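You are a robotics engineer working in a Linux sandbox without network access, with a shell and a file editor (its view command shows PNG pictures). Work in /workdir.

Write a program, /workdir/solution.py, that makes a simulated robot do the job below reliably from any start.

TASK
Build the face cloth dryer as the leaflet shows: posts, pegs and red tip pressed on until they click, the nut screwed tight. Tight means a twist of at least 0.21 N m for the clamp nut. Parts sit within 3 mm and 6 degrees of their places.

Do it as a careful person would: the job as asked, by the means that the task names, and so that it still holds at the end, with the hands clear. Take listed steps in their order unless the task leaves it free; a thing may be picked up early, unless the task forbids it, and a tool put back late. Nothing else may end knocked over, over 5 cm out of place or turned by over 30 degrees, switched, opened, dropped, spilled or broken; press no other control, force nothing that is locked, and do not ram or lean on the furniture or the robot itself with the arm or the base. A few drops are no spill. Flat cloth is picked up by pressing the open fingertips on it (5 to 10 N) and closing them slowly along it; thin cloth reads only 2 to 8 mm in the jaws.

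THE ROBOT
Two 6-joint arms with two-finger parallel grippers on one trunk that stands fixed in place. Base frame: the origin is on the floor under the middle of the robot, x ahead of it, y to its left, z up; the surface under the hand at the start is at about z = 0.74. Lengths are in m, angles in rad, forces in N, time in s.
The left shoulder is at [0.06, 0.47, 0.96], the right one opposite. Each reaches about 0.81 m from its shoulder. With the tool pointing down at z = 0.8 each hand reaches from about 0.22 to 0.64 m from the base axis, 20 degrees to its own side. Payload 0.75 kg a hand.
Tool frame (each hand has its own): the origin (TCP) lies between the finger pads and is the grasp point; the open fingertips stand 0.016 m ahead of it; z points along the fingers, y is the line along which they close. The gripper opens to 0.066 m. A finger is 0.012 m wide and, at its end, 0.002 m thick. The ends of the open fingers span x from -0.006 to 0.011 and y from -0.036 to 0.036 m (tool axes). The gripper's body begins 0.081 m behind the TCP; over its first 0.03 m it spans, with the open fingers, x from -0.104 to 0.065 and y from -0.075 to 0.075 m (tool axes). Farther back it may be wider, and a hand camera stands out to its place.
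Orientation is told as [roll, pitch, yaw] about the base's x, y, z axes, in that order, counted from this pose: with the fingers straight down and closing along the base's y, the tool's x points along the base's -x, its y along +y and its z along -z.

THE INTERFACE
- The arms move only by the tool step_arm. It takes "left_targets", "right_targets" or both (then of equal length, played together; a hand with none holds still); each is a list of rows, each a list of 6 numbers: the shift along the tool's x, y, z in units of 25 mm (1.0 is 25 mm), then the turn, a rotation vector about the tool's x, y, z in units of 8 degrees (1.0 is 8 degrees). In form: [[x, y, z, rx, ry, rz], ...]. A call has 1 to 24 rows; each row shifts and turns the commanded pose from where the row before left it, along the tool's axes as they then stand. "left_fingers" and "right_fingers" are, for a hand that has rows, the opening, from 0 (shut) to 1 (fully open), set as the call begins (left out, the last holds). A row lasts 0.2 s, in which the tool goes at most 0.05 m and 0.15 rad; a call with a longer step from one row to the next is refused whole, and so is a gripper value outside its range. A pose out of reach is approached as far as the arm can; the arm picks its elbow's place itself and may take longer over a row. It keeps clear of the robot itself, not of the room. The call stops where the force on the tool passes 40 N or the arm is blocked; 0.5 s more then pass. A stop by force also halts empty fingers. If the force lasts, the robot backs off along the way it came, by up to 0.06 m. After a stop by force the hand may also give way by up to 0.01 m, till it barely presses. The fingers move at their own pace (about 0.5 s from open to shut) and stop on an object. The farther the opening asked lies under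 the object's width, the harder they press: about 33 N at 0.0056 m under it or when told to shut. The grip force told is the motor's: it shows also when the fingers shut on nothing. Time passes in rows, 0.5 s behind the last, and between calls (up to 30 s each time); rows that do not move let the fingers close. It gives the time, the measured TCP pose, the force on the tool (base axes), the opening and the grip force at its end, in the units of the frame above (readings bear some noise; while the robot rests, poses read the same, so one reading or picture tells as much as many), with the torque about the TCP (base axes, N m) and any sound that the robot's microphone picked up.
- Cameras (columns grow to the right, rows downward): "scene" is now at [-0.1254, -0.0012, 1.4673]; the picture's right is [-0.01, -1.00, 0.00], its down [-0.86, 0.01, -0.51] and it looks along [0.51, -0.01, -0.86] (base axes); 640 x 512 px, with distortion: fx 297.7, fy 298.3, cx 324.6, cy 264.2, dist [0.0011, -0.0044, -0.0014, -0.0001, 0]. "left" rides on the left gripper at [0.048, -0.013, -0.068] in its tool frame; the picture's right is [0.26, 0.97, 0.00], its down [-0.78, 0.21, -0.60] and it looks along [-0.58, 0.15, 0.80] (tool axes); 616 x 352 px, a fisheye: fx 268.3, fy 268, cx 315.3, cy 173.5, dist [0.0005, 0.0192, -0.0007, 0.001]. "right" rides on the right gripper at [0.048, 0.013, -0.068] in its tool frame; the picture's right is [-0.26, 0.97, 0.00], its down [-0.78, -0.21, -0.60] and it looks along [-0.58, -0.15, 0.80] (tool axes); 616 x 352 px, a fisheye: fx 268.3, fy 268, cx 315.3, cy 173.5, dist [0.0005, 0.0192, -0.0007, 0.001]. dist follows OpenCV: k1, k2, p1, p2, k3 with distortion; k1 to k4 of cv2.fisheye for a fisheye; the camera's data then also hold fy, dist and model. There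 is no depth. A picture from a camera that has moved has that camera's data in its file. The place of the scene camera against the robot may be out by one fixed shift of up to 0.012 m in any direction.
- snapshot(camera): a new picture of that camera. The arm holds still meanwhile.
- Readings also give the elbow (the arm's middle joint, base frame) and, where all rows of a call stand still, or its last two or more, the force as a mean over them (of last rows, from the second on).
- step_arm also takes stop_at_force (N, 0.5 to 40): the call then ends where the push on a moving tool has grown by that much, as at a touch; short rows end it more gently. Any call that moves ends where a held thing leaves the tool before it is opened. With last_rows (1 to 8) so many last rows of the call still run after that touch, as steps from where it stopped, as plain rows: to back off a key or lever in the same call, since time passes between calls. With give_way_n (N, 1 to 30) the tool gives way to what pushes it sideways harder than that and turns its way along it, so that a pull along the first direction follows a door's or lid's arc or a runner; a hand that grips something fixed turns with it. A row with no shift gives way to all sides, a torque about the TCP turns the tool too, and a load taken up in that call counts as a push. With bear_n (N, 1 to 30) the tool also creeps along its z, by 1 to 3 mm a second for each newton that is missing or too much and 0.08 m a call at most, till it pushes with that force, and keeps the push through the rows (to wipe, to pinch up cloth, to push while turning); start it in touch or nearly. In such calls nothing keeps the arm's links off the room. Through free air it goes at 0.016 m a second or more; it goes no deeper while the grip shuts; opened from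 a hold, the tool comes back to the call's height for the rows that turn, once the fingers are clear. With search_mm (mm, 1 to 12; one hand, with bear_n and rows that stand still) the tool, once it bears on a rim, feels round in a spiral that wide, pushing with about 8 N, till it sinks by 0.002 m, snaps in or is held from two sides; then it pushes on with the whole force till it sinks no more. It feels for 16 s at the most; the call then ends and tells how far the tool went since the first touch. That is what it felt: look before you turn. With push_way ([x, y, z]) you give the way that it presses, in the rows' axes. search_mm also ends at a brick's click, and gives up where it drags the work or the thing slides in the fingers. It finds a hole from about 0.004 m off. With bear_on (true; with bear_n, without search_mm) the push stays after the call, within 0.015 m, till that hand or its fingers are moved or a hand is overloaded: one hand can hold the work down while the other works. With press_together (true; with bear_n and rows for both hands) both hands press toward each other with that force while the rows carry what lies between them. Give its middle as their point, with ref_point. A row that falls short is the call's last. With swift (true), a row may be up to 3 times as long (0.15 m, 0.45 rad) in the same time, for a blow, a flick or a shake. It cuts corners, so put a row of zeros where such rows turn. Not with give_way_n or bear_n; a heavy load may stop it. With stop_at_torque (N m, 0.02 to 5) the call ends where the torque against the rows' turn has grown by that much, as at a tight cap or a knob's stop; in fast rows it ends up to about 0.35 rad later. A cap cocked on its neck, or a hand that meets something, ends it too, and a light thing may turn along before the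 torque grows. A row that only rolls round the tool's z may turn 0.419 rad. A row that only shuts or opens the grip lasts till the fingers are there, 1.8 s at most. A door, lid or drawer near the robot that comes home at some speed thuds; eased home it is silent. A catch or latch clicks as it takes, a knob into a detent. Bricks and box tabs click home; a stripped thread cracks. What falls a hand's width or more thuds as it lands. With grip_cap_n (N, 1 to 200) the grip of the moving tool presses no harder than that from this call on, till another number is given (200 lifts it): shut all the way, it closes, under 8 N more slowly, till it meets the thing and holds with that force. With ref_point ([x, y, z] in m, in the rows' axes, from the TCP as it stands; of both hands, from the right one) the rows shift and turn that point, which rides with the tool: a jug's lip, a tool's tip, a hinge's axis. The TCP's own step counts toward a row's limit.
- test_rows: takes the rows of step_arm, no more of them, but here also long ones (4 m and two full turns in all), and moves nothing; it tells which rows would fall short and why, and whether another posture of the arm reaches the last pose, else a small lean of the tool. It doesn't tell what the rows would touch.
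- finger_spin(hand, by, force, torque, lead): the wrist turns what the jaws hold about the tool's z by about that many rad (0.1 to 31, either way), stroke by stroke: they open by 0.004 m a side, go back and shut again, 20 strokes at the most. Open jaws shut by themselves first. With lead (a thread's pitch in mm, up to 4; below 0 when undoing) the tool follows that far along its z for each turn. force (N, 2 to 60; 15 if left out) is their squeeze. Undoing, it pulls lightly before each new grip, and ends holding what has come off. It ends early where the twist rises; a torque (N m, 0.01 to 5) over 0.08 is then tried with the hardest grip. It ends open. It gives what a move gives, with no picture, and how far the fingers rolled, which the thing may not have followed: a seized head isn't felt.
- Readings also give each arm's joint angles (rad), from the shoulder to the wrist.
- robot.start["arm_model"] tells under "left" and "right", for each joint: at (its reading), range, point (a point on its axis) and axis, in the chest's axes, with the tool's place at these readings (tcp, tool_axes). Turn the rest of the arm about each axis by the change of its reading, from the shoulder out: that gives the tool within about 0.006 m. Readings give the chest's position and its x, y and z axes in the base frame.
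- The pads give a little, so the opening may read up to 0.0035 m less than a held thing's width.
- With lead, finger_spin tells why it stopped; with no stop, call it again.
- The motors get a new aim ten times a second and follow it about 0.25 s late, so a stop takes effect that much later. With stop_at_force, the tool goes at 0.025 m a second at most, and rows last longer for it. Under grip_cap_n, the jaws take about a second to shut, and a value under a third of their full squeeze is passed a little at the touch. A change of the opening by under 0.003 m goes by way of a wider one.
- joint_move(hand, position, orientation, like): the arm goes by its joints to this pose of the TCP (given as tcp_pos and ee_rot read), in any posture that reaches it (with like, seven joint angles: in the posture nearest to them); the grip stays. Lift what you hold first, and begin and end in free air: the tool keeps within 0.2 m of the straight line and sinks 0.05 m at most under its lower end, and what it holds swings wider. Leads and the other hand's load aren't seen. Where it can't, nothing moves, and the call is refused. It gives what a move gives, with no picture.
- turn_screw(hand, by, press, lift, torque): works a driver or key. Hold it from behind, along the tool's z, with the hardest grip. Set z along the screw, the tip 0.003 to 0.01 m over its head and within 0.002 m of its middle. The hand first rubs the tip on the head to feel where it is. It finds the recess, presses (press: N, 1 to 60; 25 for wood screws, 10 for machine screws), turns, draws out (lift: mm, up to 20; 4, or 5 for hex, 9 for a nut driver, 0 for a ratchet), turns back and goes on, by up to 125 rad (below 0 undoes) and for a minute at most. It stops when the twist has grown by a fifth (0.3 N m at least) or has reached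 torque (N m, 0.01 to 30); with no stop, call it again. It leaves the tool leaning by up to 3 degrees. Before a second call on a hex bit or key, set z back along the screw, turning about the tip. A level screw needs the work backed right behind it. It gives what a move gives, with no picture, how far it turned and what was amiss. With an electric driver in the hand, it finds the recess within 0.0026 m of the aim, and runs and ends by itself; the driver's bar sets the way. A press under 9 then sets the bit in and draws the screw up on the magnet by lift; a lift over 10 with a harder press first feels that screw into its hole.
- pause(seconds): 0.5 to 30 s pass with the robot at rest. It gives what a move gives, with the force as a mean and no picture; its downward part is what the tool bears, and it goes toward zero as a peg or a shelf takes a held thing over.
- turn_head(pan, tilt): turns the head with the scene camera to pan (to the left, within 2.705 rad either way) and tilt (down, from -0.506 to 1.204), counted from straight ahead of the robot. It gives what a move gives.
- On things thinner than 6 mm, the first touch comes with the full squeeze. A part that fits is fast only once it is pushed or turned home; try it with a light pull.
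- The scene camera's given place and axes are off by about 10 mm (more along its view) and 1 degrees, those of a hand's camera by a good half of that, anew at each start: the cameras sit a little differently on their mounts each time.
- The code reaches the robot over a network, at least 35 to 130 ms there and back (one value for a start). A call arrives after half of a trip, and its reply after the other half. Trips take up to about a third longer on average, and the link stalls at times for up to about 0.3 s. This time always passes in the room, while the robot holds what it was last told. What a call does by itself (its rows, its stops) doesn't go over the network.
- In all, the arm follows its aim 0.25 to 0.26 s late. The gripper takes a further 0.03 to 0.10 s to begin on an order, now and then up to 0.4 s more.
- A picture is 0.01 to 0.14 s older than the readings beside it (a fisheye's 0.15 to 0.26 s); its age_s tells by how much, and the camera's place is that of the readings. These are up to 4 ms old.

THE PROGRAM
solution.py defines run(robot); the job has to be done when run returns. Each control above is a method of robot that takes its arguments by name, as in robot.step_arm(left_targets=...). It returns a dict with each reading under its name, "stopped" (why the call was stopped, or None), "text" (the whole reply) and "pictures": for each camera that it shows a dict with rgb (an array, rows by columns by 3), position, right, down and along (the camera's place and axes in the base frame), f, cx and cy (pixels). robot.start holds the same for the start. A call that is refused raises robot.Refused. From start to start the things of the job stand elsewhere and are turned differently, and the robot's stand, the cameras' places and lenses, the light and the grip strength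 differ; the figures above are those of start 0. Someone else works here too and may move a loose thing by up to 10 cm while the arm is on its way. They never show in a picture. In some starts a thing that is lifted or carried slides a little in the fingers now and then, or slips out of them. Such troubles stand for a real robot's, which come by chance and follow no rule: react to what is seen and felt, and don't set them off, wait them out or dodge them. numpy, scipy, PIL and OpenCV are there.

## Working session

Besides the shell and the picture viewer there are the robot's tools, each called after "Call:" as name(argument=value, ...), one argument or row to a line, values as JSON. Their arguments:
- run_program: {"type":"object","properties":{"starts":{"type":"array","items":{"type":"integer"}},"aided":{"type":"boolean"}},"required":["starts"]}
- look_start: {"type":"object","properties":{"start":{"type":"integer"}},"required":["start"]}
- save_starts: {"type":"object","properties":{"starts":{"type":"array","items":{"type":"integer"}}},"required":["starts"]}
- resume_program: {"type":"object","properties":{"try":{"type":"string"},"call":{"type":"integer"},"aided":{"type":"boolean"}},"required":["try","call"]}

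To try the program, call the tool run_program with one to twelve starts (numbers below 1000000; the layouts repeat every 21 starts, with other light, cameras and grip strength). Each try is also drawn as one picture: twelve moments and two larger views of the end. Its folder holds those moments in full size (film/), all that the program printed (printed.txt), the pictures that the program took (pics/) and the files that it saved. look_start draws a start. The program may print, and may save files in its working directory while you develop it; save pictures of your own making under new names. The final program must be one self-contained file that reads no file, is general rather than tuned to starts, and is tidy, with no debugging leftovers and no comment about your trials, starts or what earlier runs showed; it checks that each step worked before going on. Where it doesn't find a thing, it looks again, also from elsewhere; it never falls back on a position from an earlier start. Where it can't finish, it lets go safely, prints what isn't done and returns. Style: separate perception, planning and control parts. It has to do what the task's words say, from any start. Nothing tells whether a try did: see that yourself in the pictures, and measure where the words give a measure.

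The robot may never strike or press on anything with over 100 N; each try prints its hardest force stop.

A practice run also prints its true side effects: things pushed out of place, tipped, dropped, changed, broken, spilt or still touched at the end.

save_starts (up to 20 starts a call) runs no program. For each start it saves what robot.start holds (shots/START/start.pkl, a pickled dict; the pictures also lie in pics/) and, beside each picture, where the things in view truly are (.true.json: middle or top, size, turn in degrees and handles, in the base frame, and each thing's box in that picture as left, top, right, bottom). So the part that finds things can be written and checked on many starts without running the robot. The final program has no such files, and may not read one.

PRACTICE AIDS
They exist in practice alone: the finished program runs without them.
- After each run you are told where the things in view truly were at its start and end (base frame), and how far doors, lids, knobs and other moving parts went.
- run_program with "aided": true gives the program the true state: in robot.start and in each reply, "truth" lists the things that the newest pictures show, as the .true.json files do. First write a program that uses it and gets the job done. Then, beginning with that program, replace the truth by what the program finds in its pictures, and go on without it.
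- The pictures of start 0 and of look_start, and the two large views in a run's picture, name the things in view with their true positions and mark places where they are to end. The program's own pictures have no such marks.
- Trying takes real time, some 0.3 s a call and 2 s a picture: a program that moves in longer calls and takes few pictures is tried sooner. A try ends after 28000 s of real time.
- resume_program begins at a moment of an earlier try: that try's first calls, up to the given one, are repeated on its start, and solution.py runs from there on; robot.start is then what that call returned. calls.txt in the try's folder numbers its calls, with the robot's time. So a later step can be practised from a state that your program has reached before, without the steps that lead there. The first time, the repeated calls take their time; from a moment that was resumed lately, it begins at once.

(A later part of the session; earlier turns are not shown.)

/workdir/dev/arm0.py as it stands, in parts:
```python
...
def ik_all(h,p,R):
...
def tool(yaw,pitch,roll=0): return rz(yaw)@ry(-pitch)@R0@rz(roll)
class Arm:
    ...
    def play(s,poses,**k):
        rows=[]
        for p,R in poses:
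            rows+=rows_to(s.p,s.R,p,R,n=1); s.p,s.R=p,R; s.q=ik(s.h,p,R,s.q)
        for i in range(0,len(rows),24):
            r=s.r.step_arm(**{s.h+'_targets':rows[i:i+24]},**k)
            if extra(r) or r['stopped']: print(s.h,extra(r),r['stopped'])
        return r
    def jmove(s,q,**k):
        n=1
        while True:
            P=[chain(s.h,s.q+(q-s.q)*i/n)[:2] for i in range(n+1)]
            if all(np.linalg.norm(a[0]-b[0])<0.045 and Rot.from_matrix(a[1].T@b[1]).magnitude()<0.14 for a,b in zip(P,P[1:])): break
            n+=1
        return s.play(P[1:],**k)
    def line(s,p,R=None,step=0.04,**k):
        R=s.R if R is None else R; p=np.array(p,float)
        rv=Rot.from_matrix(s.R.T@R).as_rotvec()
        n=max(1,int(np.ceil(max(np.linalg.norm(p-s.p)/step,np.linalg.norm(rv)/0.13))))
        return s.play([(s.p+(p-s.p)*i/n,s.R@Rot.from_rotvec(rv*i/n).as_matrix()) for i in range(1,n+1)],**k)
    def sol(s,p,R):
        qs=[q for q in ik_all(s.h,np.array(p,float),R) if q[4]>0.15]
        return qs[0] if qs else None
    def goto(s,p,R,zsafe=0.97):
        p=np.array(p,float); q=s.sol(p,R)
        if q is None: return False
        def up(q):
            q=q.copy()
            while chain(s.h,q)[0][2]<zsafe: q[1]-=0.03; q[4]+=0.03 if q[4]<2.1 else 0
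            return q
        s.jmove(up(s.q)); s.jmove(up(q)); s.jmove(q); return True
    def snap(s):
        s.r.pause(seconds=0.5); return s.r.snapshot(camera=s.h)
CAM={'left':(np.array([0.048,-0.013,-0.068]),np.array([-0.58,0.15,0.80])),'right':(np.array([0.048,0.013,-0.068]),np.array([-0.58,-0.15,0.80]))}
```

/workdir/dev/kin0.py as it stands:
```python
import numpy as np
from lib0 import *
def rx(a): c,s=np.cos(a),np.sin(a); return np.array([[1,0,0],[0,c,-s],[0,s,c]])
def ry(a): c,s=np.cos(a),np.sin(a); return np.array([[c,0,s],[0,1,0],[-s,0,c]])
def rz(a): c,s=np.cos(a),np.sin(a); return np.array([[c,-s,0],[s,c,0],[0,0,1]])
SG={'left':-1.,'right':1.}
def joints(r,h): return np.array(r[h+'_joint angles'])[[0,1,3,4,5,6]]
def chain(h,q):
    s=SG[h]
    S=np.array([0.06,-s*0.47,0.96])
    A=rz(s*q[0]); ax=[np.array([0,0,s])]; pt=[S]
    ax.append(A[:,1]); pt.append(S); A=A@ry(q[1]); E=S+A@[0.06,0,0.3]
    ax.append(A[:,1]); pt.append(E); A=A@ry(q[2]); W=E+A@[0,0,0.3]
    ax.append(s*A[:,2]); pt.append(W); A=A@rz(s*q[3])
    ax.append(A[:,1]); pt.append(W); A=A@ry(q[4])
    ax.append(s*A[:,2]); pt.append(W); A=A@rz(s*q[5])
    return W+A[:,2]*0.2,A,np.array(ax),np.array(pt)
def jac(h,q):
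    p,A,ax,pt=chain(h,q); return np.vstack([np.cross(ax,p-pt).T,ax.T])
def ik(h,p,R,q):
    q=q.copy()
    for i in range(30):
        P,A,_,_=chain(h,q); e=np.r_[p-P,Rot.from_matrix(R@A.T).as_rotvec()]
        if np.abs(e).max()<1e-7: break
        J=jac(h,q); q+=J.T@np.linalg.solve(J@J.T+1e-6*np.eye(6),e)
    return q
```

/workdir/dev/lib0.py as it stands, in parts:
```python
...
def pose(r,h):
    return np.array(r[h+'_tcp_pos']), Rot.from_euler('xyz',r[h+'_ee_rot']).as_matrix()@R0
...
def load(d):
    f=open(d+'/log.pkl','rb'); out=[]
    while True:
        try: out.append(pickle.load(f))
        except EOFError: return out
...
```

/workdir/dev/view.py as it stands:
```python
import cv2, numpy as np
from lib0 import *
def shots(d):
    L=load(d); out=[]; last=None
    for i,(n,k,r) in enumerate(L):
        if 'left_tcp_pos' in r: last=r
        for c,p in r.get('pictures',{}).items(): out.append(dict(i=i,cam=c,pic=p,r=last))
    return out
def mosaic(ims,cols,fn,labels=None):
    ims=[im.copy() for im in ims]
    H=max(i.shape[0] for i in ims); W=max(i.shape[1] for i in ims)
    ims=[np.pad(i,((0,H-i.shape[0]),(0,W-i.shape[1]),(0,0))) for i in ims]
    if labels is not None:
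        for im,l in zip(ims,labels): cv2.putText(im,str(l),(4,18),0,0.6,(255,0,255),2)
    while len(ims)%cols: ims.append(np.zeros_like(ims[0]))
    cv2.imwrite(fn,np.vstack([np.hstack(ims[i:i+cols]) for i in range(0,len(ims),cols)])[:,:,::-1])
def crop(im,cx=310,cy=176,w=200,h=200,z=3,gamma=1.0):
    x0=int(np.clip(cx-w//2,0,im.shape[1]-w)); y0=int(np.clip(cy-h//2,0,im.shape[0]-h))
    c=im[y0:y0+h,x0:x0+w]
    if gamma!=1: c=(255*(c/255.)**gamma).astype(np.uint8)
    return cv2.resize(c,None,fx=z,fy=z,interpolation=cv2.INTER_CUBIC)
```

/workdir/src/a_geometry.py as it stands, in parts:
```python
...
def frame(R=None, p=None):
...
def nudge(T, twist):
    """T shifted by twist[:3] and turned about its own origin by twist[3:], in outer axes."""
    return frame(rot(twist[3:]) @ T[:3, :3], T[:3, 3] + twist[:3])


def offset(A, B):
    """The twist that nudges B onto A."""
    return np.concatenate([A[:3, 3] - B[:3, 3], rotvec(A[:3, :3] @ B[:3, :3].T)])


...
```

```bash
cd /workdir
cat > solution.py <<'EOF'
import sys; sys.path.insert(0,'/workdir/dev')
from arm0 import *
def run(robot):
    robot=Log(robot); Lh=Arm(robot,'left'); Rh=Arm(robot,'right')
    def park(a): a.goto([0.3,-SG[a.h]*0.47,1.08],tool(0,0))
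    rng=np.random.default_rng(0)
    park(Lh); park(Rh)
    a=Rh
    a.goto([0.42,-0.15,1.0],tool(0.7,0.0)); robot.pause(seconds=1.1)
    for i in range(5): a.play([(a.p,a.R)]*2)
    for i in range(14): a.line(a.p+[0,0,-.001])
    for i in range(8): a.line(a.p+[.0003,-.0003,0])
    for i in range(4): a.line(a.p+[0,0,-.004],step=.0005)
    for i in range(4): a.line(a.p+[0,0,-.004])
    for i in range(4): a.play([(a.p+[0,0,.008],a.R),(a.p,a.R)])
    for i in range(3): a.line(a.p+[0,0,-.004],stop_at_force=20)
    robot.pause(seconds=1.1)
    park(a); a=Lh
    box=np.array([[x,y,z] for x in (-.104,.07) for y in (-.075,.075) for z in (-.15,-.05)]+[[0,y,.016] for y in (-.036,.036)])
    n=0
    while n<14:
        far=n>=7
        R=tool(rng.uniform(-1.6,-.3) if far else rng.uniform(-1.2,.8),rng.uniform(-.3,1.2),rng.uniform(-3.1,3.1)); tgt=np.array([.5,-.3,.75] if far else [.5,.22,.75])
        c,al=CAM['left']; p=tgt-R@al*rng.uniform(.26,.36)-R@c
        B=box@R.T+p
        if a.sol(p,R) is None or B[:,2].min()<(.85 if far else .95) or B[:,0].max()>.64 or p[0]<.28 or (R@al)[2]>-.45: continue
        q=a.sol(p,R)
        if abs(q[5])>2.9 or q[2]<.3: continue
        a.goto(p,R,zsafe=1.0); a.snap(); n+=1
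    park(a)
    P=np.array([.46,-.03,1.12]); c,al=CAM['left']
    for yaw in (0.95,1.5):
        Rh.jmove(min(ik_all('right',P,tool(yaw,1.45,-2.8)),key=lambda q:abs(q[3])+abs(q[5]+2.8))) if 0 else None
    for k,(ry_,ly) in enumerate(((0.8,-0.75),(0.8,-1.3))):
        R=tool(ly,1.0,0); tgt=P-tool(ry_,1.4)[:,2]*.05
        p=tgt-R@al*.21-R@c
        q=[q for q in ik_all('left',p,R) if abs(q[3])<2][0]; Lh.jmove(q)
        q=[q for q in ik_all('right',P,tool(ry_,1.3)) if abs(q[3])<2][0]; print(Lh.q,q)
        for r in np.linspace(-2.8,2.8,10)*(1-2*k):
            q[5]=r; Rh.jmove(q); Lh.snap()
        Rh.snap()
    park(Lh); park(Rh)
EOF
cd dev; python - <<'EOF'
from arm0 import *
P=np.array([.46,-.03,1.12]); c,al=CAM['left']
for k,(ry_,ly) in enumerate(((0.8,-0.75),(0.8,-1.3))):
    R=tool(ly,1.0,0); tgt=P-tool(ry_,1.4)[:,2]*.05
    p=tgt-R@al*.21-R@c
    print(p,tgt,R@al,ik_all('left',p,R),ik_all('right',P,tool(ry_,1.3)))
EOF
```

```text
[0.3223 0.0057 1.1204] [ 0.4257 -0.0653  1.1285] [ 0.8241 -0.5627  0.0558] [array([ 1.192 ,  0.0589,  1.6035, -0.6551,  0.632 ,  0.8052]), array([ 1.192 ,  0.0589,  1.6035,  2.4865, -0.632 , -2.3363])] [array([ 0.8488,  0.1731,  1.639 , -1.0058,  0.0557,  1.0181]), array([ 0.8488,  0.1731,  1.639 ,  2.1358, -0.0557, -2.1235])]
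[0.3747 0.0492 1.1204] [ 0.4257 -0.0653  1.1285] [ 0.4084 -0.9105  0.0558] [array([ 0.7645,  0.0501,  1.6146,  0.7402,  0.6901, -0.9238]), array([ 0.7645,  0.0501,  1.6146, -2.4014, -0.6901,  2.2177])] [array([ 0.8488,  0.1731,  1.639 , -1.0058,  0.0557,  1.0181]), array([ 0.8488,  0.1731,  1.639 ,  2.1358, -0.0557, -2.1235])]
```

```bash
cd /workdir && sed -i 's/R@al\*.21/R@al*.25/; s/tool(ry_,1.3)/tool(ry_,1.05)/; s/tool(ry_,1.4)/tool(ry_,1.05)/; s/P=np.array(\[.46,-.03,1.12\])/P=np.array([.48,-.04,1.08])/' solution.py && sed -i '/for yaw in (0.95,1.5)/,+1d' solution.py && tail -14 solution.py
```

```text
        q=a.sol(p,R)
        if abs(q[5])>2.9 or q[2]<.3: continue
        a.goto(p,R,zsafe=1.0); a.snap(); n+=1
    park(a)
    P=np.array([.48,-.04,1.08]); c,al=CAM['left']
    for k,(ry_,ly) in enumerate(((0.8,-0.75),(0.8,-1.3))):
        R=tool(ly,1.0,0); tgt=P-tool(ry_,1.05)[:,2]*.05
        p=tgt-R@al*.25-R@c
        q=[q for q in ik_all('left',p,R) if abs(q[3])<2][0]; Lh.jmove(q)
        q=[q for q in ik_all('right',P,tool(ry_,1.05)) if abs(q[3])<2][0]; print(Lh.q,q)
        for r in np.linspace(-2.8,2.8,10)*(1-2*k):
            q[5]=r; Rh.jmove(q); Lh.snap()
        Rh.snap()
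    park(Lh); park(Rh)
```

Call:
run_program(
  starts=[0],
)

```text
start 0: the program ran to its end; ended at 261 s after 206 calls; force stops 0; side effects: none; picture: runs/009_start0/film.png
truly, at the start (base frame, m): dryer foot middle [0.587, -0.046, 0.758], turned -85.0 degrees; drip dish middle [0.577, 0.288, 0.757], turned 2.0 degrees; arm hub middle [0.663, 0.113, 0.766], turned 81.0 degrees; dryer arm middle [0.403, -0.279, 0.753], turned -86.0 degrees; dryer arm middle [0.343, -0.253, 0.745], turned 91.0 degrees; dryer arm middle [0.451, -0.291, 0.753], turned 148.0 degrees; dryer arm middle [0.319, -0.477, 0.742], turned -56.0 degrees; dryer arm middle [0.621, -0.257, 0.753], turned -68.0 degrees; dryer arm middle [0.404, -0.095, 0.745], turned -131.0 degrees; hub cover middle [0.467, 0.147, 0.756], turned 58.0 degrees; short post middle [0.468, 0.335, 0.814], turned -90.0 degrees; post coupler middle [0.416, 0.026, 0.759], turned -106.0 degrees; threaded post middle [0.468, 0.275, 0.829], turned -90.0 degrees; hanging peg middle [0.628, -0.379, 0.755], turned 73.0 degrees; hanging peg middle [0.558, -0.197, 0.747], turned 14.0 degrees; hanging peg middle [0.625, -0.2, 0.747], turned 67.0 degrees
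truly, at the end (base frame, m): dryer foot middle [0.587, -0.046, 0.758], turned -85.0 degrees; drip dish middle [0.577, 0.288, 0.757], turned 2.0 degrees; arm hub middle [0.663, 0.113, 0.766], turned 81.0 degrees; dryer arm middle [0.403, -0.279, 0.753], turned -86.0 degrees; dryer arm middle [0.343, -0.253, 0.745], turned 91.0 degrees; dryer arm middle [0.451, -0.291, 0.753], turned 148.0 degrees; dryer arm middle [0.319, -0.477, 0.742], turned -56.0 degrees; dryer arm middle [0.621, -0.257, 0.753], turned -68.0 degrees; dryer arm middle [0.404, -0.095, 0.745], turned -131.0 degrees; hub cover middle [0.467, 0.147, 0.756], turned 58.0 degrees; short post middle [0.468, 0.335, 0.814], turned -90.0 degrees; post coupler middle [0.416, 0.026, 0.759], turned -106.0 degrees; threaded post middle [0.468, 0.275, 0.829], turned -90.0 degrees; hanging peg middle [0.628, -0.379, 0.755], turned 73.0 degrees; hanging peg middle [0.558, -0.197, 0.747], turned 14.0 degrees; hanging peg middle [0.625, -0.2, 0.747], turned 67.0 degrees
[ 1.1976  0.0097  1.7515 -0.7551  0.5603  0.9269] [ 0.796   0.2519  1.5069  0.0106  0.3328 -0.012 ]
[ 0.6879  0.0148  1.7452  0.8783  0.6793 -1.116 ] [ 0.796   0.2519  1.5069  0.0106  0.3328 -0.012 ]
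```

```bash
cd /workdir/dev && cat > t9.py <<'EOF'
from arm0 import *
from view import *
L=load('../runs/009_start0'); h='right'
p,R=pose(L[0][2],h); D=[]
for i,(n,k,r) in enumerate(L):
    if h+'_targets' in k:
        for row in k[h+'_targets']:
            p=p+R@np.array(row[:3])*.025; R=R@Rot.from_rotvec(np.radians(np.array(row[3:])*8)).as_matrix()
    if h+'_targets' in k or (n=='pause'):
        q=joints(r,h); qc=ik(h,p,R,q); qm=ik(h,*pose(r,h),q)
        D.append((n,qc,qm,p,pose(r,h)[0],r['time'],r[h+'_force']))
i0=[i for i,d in enumerate(D) if d[0]=='pause'][0]; d0=D[i0]
np.set_printoptions(precision=1)
for d in D[i0:i0+44]: print(d[0][0],((d[3]-d0[3])*1000),((d[4]-d0[3])*1000),((d[1]-d[2])*1000),d[5])
S=shots('../runs/009_start0'); print(len(S))
mosaic([S[i]['pic']['rgb'] for i in (17,19,21,22,24,27,29,32,35)],3,'../v/a.png',labels=(17,19,21,22,24,27,29,32,35))
EOF
python t9.py
```

```text
p [0. 0. 0.] [-0.4  2.   1.9] [ -4.5  -5.7  15.5   1.9 -11.9  -2.5] 14.9
s [0. 0. 0.] [-0.3  2.1  2. ] [ -4.5  -6.3  16.7   1.9 -12.5  -2.5] 15.9
s [0. 0. 0.] [-0.1  2.1  2. ] [ -4.2  -6.9  17.7   1.9 -12.9  -2.2] 17.0
s [0. 0. 0.] [-0.1  2.4  2.1] [ -4.7  -7.7  19.3   1.9 -13.7  -2.7] 18.0
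s [0. 0. 0.] [-0.1  2.5  2.1] [ -4.8  -7.9  19.8   1.9 -13.9  -2.8] 19.1
s [0. 0. 0.] [0.  2.5 2.1] [ -4.7  -8.2  20.3   1.9 -14.1  -2.7] 20.2
s [ 0.  0. -1.] [0.4 2.7 1.4] [ -4.   -8.3  21.3   1.  -13.1  -3. ] 21.0
s [ 0.  0. -2.] [ 0.4  2.7 -0.4] [-4.1 -6.7 16.1  1.1 -7.4 -3.1] 21.8
s [ 0.  0. -3.] [ 0.5  2.8 -0.6] [ -4.1  -7.1  19.5   1.1 -10.4  -3.1] 22.7
s [ 0.  0. -4.] [ 0.8  2.9 -1.1] [ -4.2  -7.4  21.6   2.1 -11.3  -2.3] 23.5
s [ 0.  0. -5.] [-0.1  2.5 -4. ] [ -4.8  -7.8  15.9   1.9 -10.2  -3.9] 24.4
s [ 0.  0. -6.] [ 0.1  2.2 -5.9] [-4.1 -7.7 12.8  1.9 -7.1 -3.1] 25.2
s [ 0.  0. -7.] [ 0.1  2.1 -6.1] [-3.9 -7.3 14.8  1.9 -9.5 -3. ] 26.1
s [ 0.  0. -8.] [ 0.3  2.3 -6.4] [-4.  -6.7 16.2  2.  -9.5 -3. ] 26.9
s [ 0.  0. -9.] [ 1.4  1.5 -7.2] [-1.2 -6.2 16.   2.1 -7.8 -2.3] 27.8
s [  0.   0. -10.] [ 1.5  1.6 -7.4] [ -0.4  -6.6  19.2   0.1 -10.7  -1.4] 28.6
s [  0.   0. -11.] [  1.    1.2 -10.1] [-1.3 -7.5 15.1  1.9 -9.6 -1.4] 29.4
s [  0.   0. -12.] [  1.    1.1 -10.3] [ -0.3  -7.   17.   -0.1 -12.   -0.3] 30.3
s [  0.   0. -13.] [  1.2   1.3 -11.6] [-0.4 -6.6 15.3 -0.  -8.7 -0.4] 31.1
s [  0.   0. -14.] [  0.9   1.1 -13.3] [-0.4 -6.9 13.4 -0.1 -8.5 -0.4] 32.0
s [  0.3  -0.3 -14. ] [  0.8   0.9 -13.6] [-1.1 -6.  11.  -0.1 -7.  -1.1] 32.8
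s [  0.6  -0.6 -14. ] [  0.9   0.6 -13.8] [-1.4 -5.5  9.5 -0.1 -6.  -1.4] 33.6
s [  0.9  -0.9 -14. ] [  1.6  -0.1 -14. ] [-0.3 -5.7  9.1 -0.  -5.5 -0.3] 34.5
s [  1.2  -1.2 -14. ] [  1.7  -0.4 -14. ] [-0.5 -6.6 10.7 -0.1 -8.1 -2.5] 35.3
s [  1.5  -1.5 -14. ] [  1.9  -0.6 -14.1] [-0.8 -6.6 10.3 -0.1 -7.7 -0.8] 36.1
s [  1.8  -1.8 -14. ] [  1.6  -0.6 -14.1] [-2.1 -5.6  8.8 -0.1 -7.1 -2.1] 37.1
s [  2.1  -2.1 -14. ] [  1.7  -0.8 -14.1] [-2.5 -5.3  8.2 -0.1 -6.9 -2.5] 38.0
s [  2.4  -2.4 -14. ] [  1.8  -0.8 -14.1] [-3.3 -5.5  8.5 -0.1 -7.  -3.3] 38.8
s [  2.4  -2.4 -18. ] [  2.6  -1.  -16.1] [-1.9 -3.6 12.2  0.  -8.6 -3.9] 41.2
s [  2.4  -2.4 -22. ] [  2.9  -0.9 -19.7] [-1.7 -2.9 12.4  0.  -7.5 -1.7] 43.7
s [  2.4  -2.4 -26. ] [  3.1  -0.9 -21.9] [ -1.4  -2.   16.9   0.1 -12.   -3.4] 46.1
s [  2.4  -2.4 -30. ] [  2.3  -1.4 -26.9] [ -1.7  -0.9  11.9   0.  -11.   -1.7] 48.6
s [  2.4  -2.4 -34. ] [  3.1  -1.  -27.9] [ -1.3   2.5  16.4   0.1 -11.9  -1.3] 49.5
s [  2.4  -2.4 -38. ] [  3.2  -0.9 -31.2] [ -1.3   4.1  16.2   0.2 -11.3  -1.3] 50.4
s [  2.4  -2.4 -42. ] [  3.   -1.  -35.1] [ -1.4   5.2  14.7   0.2 -11.   -1.5] 51.2
s [  2.4  -2.4 -46. ] [  3.2  -0.9 -39. ] [ -1.3   4.7  15.9   0.2 -11.6  -1.3] 52.1
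s [  2.4  -2.4 -46. ] [  2.1  -2.1 -42. ] [-0.9  4.6  6.   0.1 -7.6 -1.9] 53.1
s [  2.4  -2.4 -46. ] [  1.8  -2.2 -41.1] [ -1.2   5.5   7.6   0.  -11.1  -2.2] 54.1
s [  2.4  -2.4 -46. ] [  2.2  -1.9 -41.5] [ -1.1   3.4   9.6   0.  -11.   -3.1] 55.2
s [  2.4  -2.4 -46. ] [  2.9  -1.5 -42.2] [-0.8  2.3  9.   0.1 -6.4 -2.8] 56.2
s [  2.4  -2.4 -50. ] [  2.7  -1.9 -44.5] [ -0.4   5.   10.4   0.1 -10.4  -2.4] 57.1
s [  2.4  -2.4 -54. ] [  3.1  -1.7 -46.6] [ -0.2   7.7  12.4   0.2 -11.2  -2.3] 57.9
s [  2.4  -2.4 -58. ] [  3.4  -1.1 -51.3] [ -0.7   5.3  14.    0.2 -10.3  -2.8] 58.7
p [  2.4  -2.4 -58. ] [  3.3  -1.3 -51.8] [ -0.5   4.3  14.    0.2 -11.3  -2.6] 60.5
39
```

View /workdir/v/a.png

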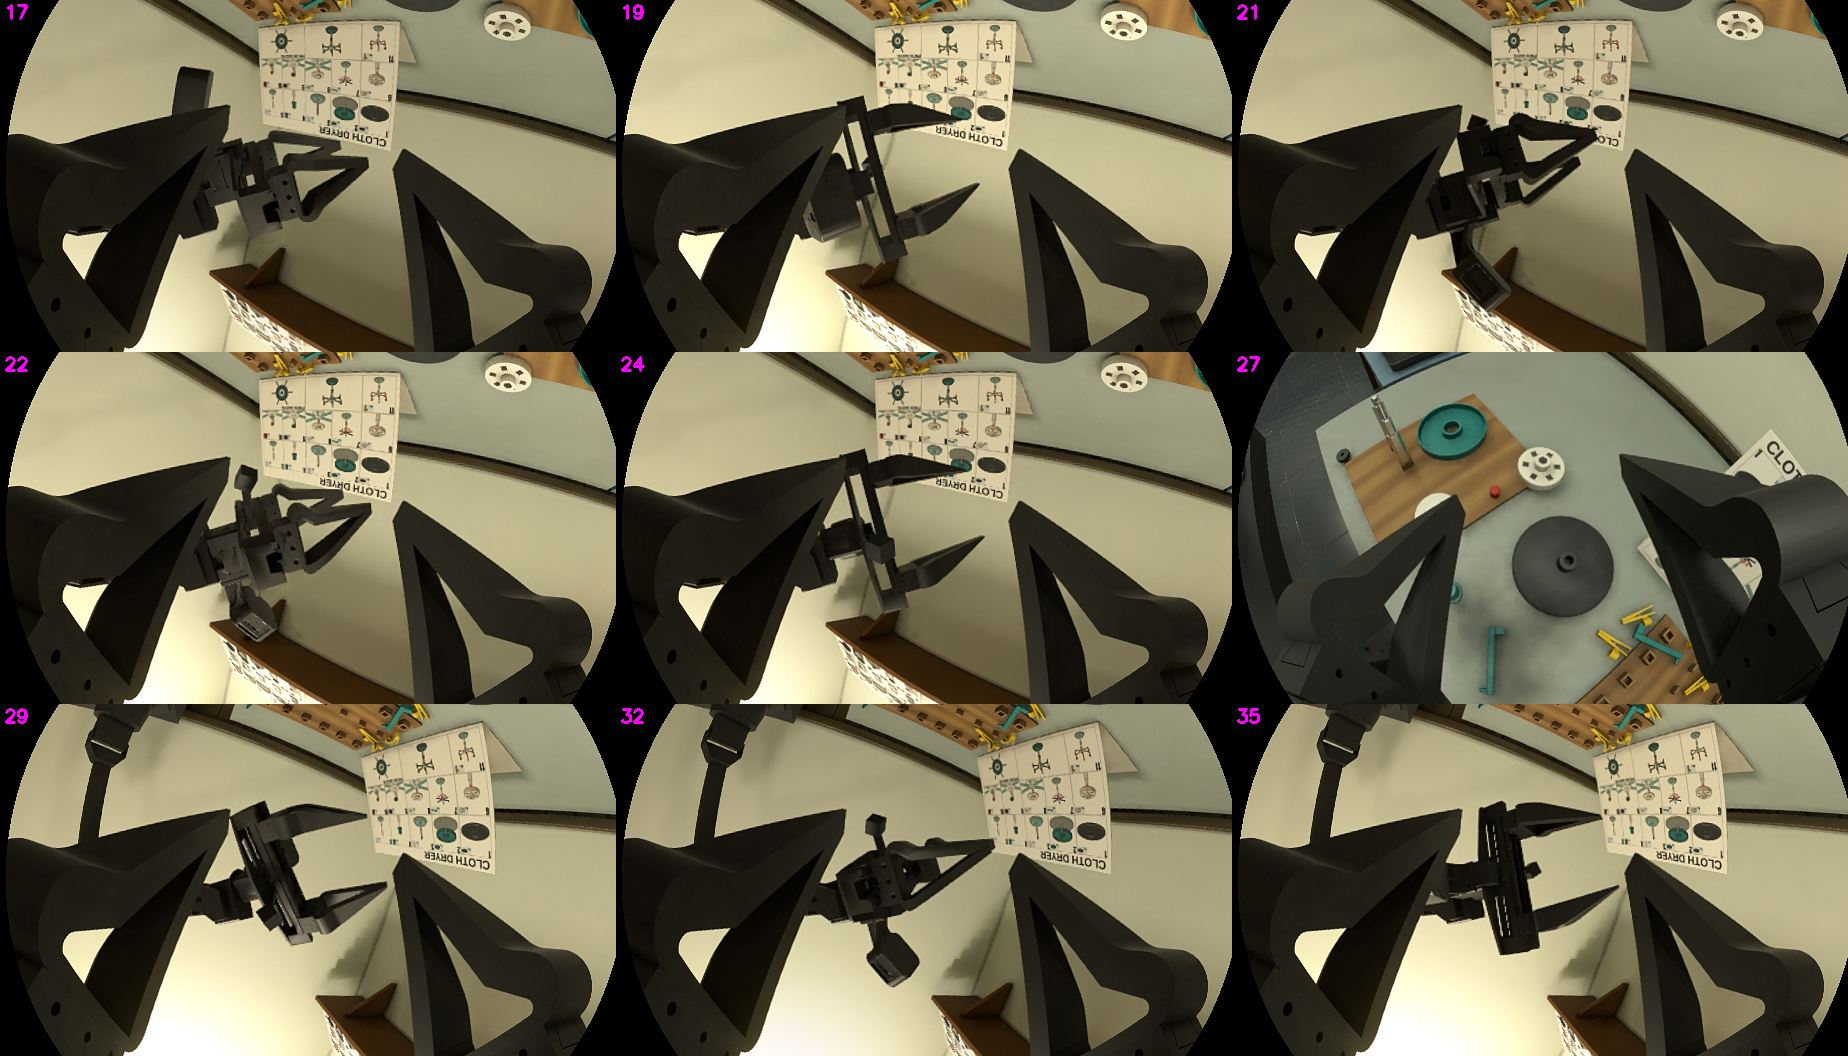

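```bash
cd /workdir/dev && cat > t10.py <<'EOF'
from fit0 import *
import pickle
from arm0 import ik,joints,chain,jac
from scipy.optimize import least_squares
def fk(q,x):
    S=np.array([0.06,-0.47,0.96])+x[:3]; A=rz(q[0])@ry(q[1]); E=S+A@[0.06+x[3],0,0.3]; A=A@ry(q[2]); W=E+A@[0,0,0.3+x[4]]; A=A@rz(q[3])@ry(q[4])@rz(q[5])
    return frame(A,W+A@([0,0,.2]+x[5:8]))
for st in (0,21,42):
    D=pickle.load(open('cal%d.pkl'%st,'rb'))
    for d in D:
        d['qr']=joints(d['r'],'right'); p,R=pose(d['r'],'right'); d['T']=frame(R,p)
    M0=inv(D[0]['T'])@D[0]['cam']
    def f(x): return np.array([offset(d['cam'],nudge(d['T'],x[:6])@nudge(M0,x[6:])) for d in D])
    s=least_squares(lambda x:(f(x)*[1,1,1,.3,.3,.3]).ravel(),np.zeros(12)); print(st,'cam vs tcp: base bias',(s.x[:6]*1000).round(2),'M',nudge(M0,s.x[6:])[:3,3],nudge(M0,s.x[6:])[:3,0],nudge(M0,s.x[6:])[:3,2],'rms',(f(s.x).std(0)*1000).round(2))
    M=nudge(M0,s.x[6:])
    for nm,g in (('tcp',lambda d:d['T']),('cam',lambda d:d['cam']@inv(M))):
        def f(x): return np.array([offset(g(d),fk(d['qr'],x)) for d in D])
        s=least_squares(lambda x:(f(x)*[1,1,1,.3,.3,.3]).ravel(),np.zeros(8)); print('  ',nm,'vs joints',(s.x*1000).round(2),'mean',(f(s.x).mean(0)*1000).round(2),'rms',(f(s.x).std(0)*1000).round(2))
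print(load('../runs/008_start0')[0][2]['arm_model']['right'])
EOF
python t10.py
```

```text
0 cam vs tcp: base bias [-1.14 -0.89 -0.42 -1.62  0.58  0.76] M [ 0.0475  0.0126 -0.0679] [-0.2564  0.9666 -0.0002] [-0.5768 -0.1529  0.8025] rms [0.14 0.17 0.17 0.58 0.61 0.5 ]
   tcp vs joints [ 0.28  0.14 -0.41 -0.26 -0.53 -0.01 -0.   -0.43] mean [-0.   -0.    0.    0.38 -0.24 -0.6 ] rms [0.25 0.27 0.3  0.89 1.16 1.02]
   cam vs joints [-0.5  -0.65 -1.15 -0.42 -0.77  0.01  0.01 -0.56] mean [-0.   -0.    0.   -1.24  0.34  0.16] rms [0.24 0.28 0.32 0.69 0.95 0.89]
21 cam vs tcp: base bias [ 0.9   0.45 -0.26  1.1  -0.39  1.43] M [ 0.0475  0.0126 -0.0679] [-0.256   0.9667 -0.0001] [-0.5769 -0.1527  0.8024] rms [0.16 0.17 0.17 0.52 0.56 0.62]
   tcp vs joints [ 0.29  0.12 -0.19 -0.87  0.17 -0.05  0.01 -0.43] mean [-0.    0.    0.    0.22 -0.42 -0.98] rms [0.24 0.24 0.31 0.81 1.18 0.99]
   cam vs joints [ 1.17  0.56 -0.47 -0.87  0.2  -0.03  0.01 -0.47] mean [-0.    0.    0.    1.32 -0.8   0.46] rms [0.24 0.25 0.29 0.68 1.07 0.82]
42 cam vs tcp: base bias [-0.63 -0.75 -0.15 -0.23  0.81 -0.69] M [ 0.0475  0.0125 -0.0677] [-0.2559  0.9667  0.0001] [-0.5769 -0.1528  0.8024] rms [0.18 0.14 0.14 0.64 0.59 0.59]
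   tcp vs joints [ 0.73  0.14 -0.74 -0.48 -0.77  0.   -0.05 -0.57] mean [-0.   -0.    0.    0.21 -0.3  -1.03] rms [0.31 0.28 0.34 1.01 1.29 1.09]
   cam vs joints [ 0.01 -0.64 -0.79 -0.49 -0.65 -0.   -0.05 -0.54] mean [-0.   -0.    0.   -0.02  0.52 -1.73] rms [0.3  0.28 0.3  0.8  1.1  0.89]
{'at': [0.70581, 0.10681, 0.0, 1.51948, 0.00052, 1.52943, 0.70651], 'range': [[-3.05433, 3.05433], [-1.81514, 1.22173], [0.0, 0.0], [0.03491, 3.10669], [-3.05433, 3.05433], [-1.8326, 2.19911], [-3.05433, 3.05433]], 'point': [[0.06, -0.47, -0.0481], [0.06, -0.47, 0.0], [0.06, -0.47, 0.0], [0.1294, -0.4109, 0.2919], [0.2814, -0.2813, 0.2809], [0.3573, -0.2165, 0.2753], [0.3562, -0.2174, 0.1706]], 'axis': [[0.0, 0.0, 1.0], [-0.6487, 0.761, 0.0], [0.0, 0.0, 0.0], [-0.6487, 0.761, 0.0], [0.7599, 0.6477, -0.0553], [-0.6487, 0.761, 0.0005], [-0.011, -0.0086, -0.9999]], 'slides': [False, False, False, False, False, False, False], 'tcp': [0.3552, -0.2183, 0.0756], 'tool_axes': [[-0.9999, 0.0015, 0.0101], [0.0014, 1.0, -0.0087], [-0.0102, -0.0086, -0.9999]]}
```

```bash
cd /workdir/dev
cat > t11.py <<'EOF'
from view import *
import pickle
ims=[];ims2=[]
for s in range(20):
    st=pickle.load(open('../shots/%d/start.pkl'%s,'rb'))
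    if s<3 or s in(7,12): print(s,st['chest position'],st['chest axes'],st['head pan, tilt'],st['arm_model']['left']['point'][1])
    H=np.zeros((300,300,3),np.uint8)
    for c in ('left','right'):
        im=st['pictures'][c]['rgb']; f=cv2.blur(im,(3,3)).reshape(-1,3).astype(float)+4; k=f.max(1)>45; f=f[k]
        u=np.log(f[:,0]/f[:,1])*70+170; v=-np.log(f[:,2]/f[:,1])*70+70
        H[np.clip(v,0,299).astype(int),np.clip(u,0,299).astype(int)]=np.clip(f,0,255)
    for a in (-2,-1,0,1): H[:,170+70*a]=np.maximum(H[:,170+70*a],50)
    for a in (0,1,2,3): H[70+70*a]=np.maximum(H[70+70*a],50)
    ims.append(H); ims2.append(cv2.resize(st['pictures']['left' if s%2 else 'right']['rgb'],None,fx=.6,fy=.6,interpolation=cv2.INTER_AREA))
mosaic(ims[:18],6,'../v/a.png',labels=range(18)); mosaic(ims2,5,'../v/b.png',labels=range(20))
EOF
python t11.py
```

```text
0 [0.0001, -0.0001, 0.96] [[1.0, 0.0, 0.0], [0.0, 1.0, 0.0], [0.0, 0.0, 1.0]] [-0.014, 1.031] [0.06, 0.47, 0.0]
1 [0.0001, 0.0, 0.9599] [[1.0, 0.0, 0.0], [0.0, 1.0, 0.0], [0.0, 0.0, 1.0]] [-0.028, 0.937] [0.06, 0.47, 0.0]
2 [0.0001, -0.0001, 0.9601] [[1.0, 0.0004, 0.0], [-0.0004, 1.0, 0.0], [0.0, 0.0, 1.0]] [-0.11, 0.791] [0.06, 0.47, 0.0]
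7 [0.0001, -0.0001, 0.9599] [[1.0, 0.0, 0.0], [0.0, 1.0, 0.0], [0.0, 0.0, 1.0]] [-0.023, 0.756] [0.06, 0.47, 0.0]
12 [0.0, -0.0001, 0.96] [[1.0, 0.0, 0.0], [0.0, 1.0, 0.0], [0.0, 0.0, 1.0]] [-0.086, 0.901] [0.06, 0.47, 0.0]
```

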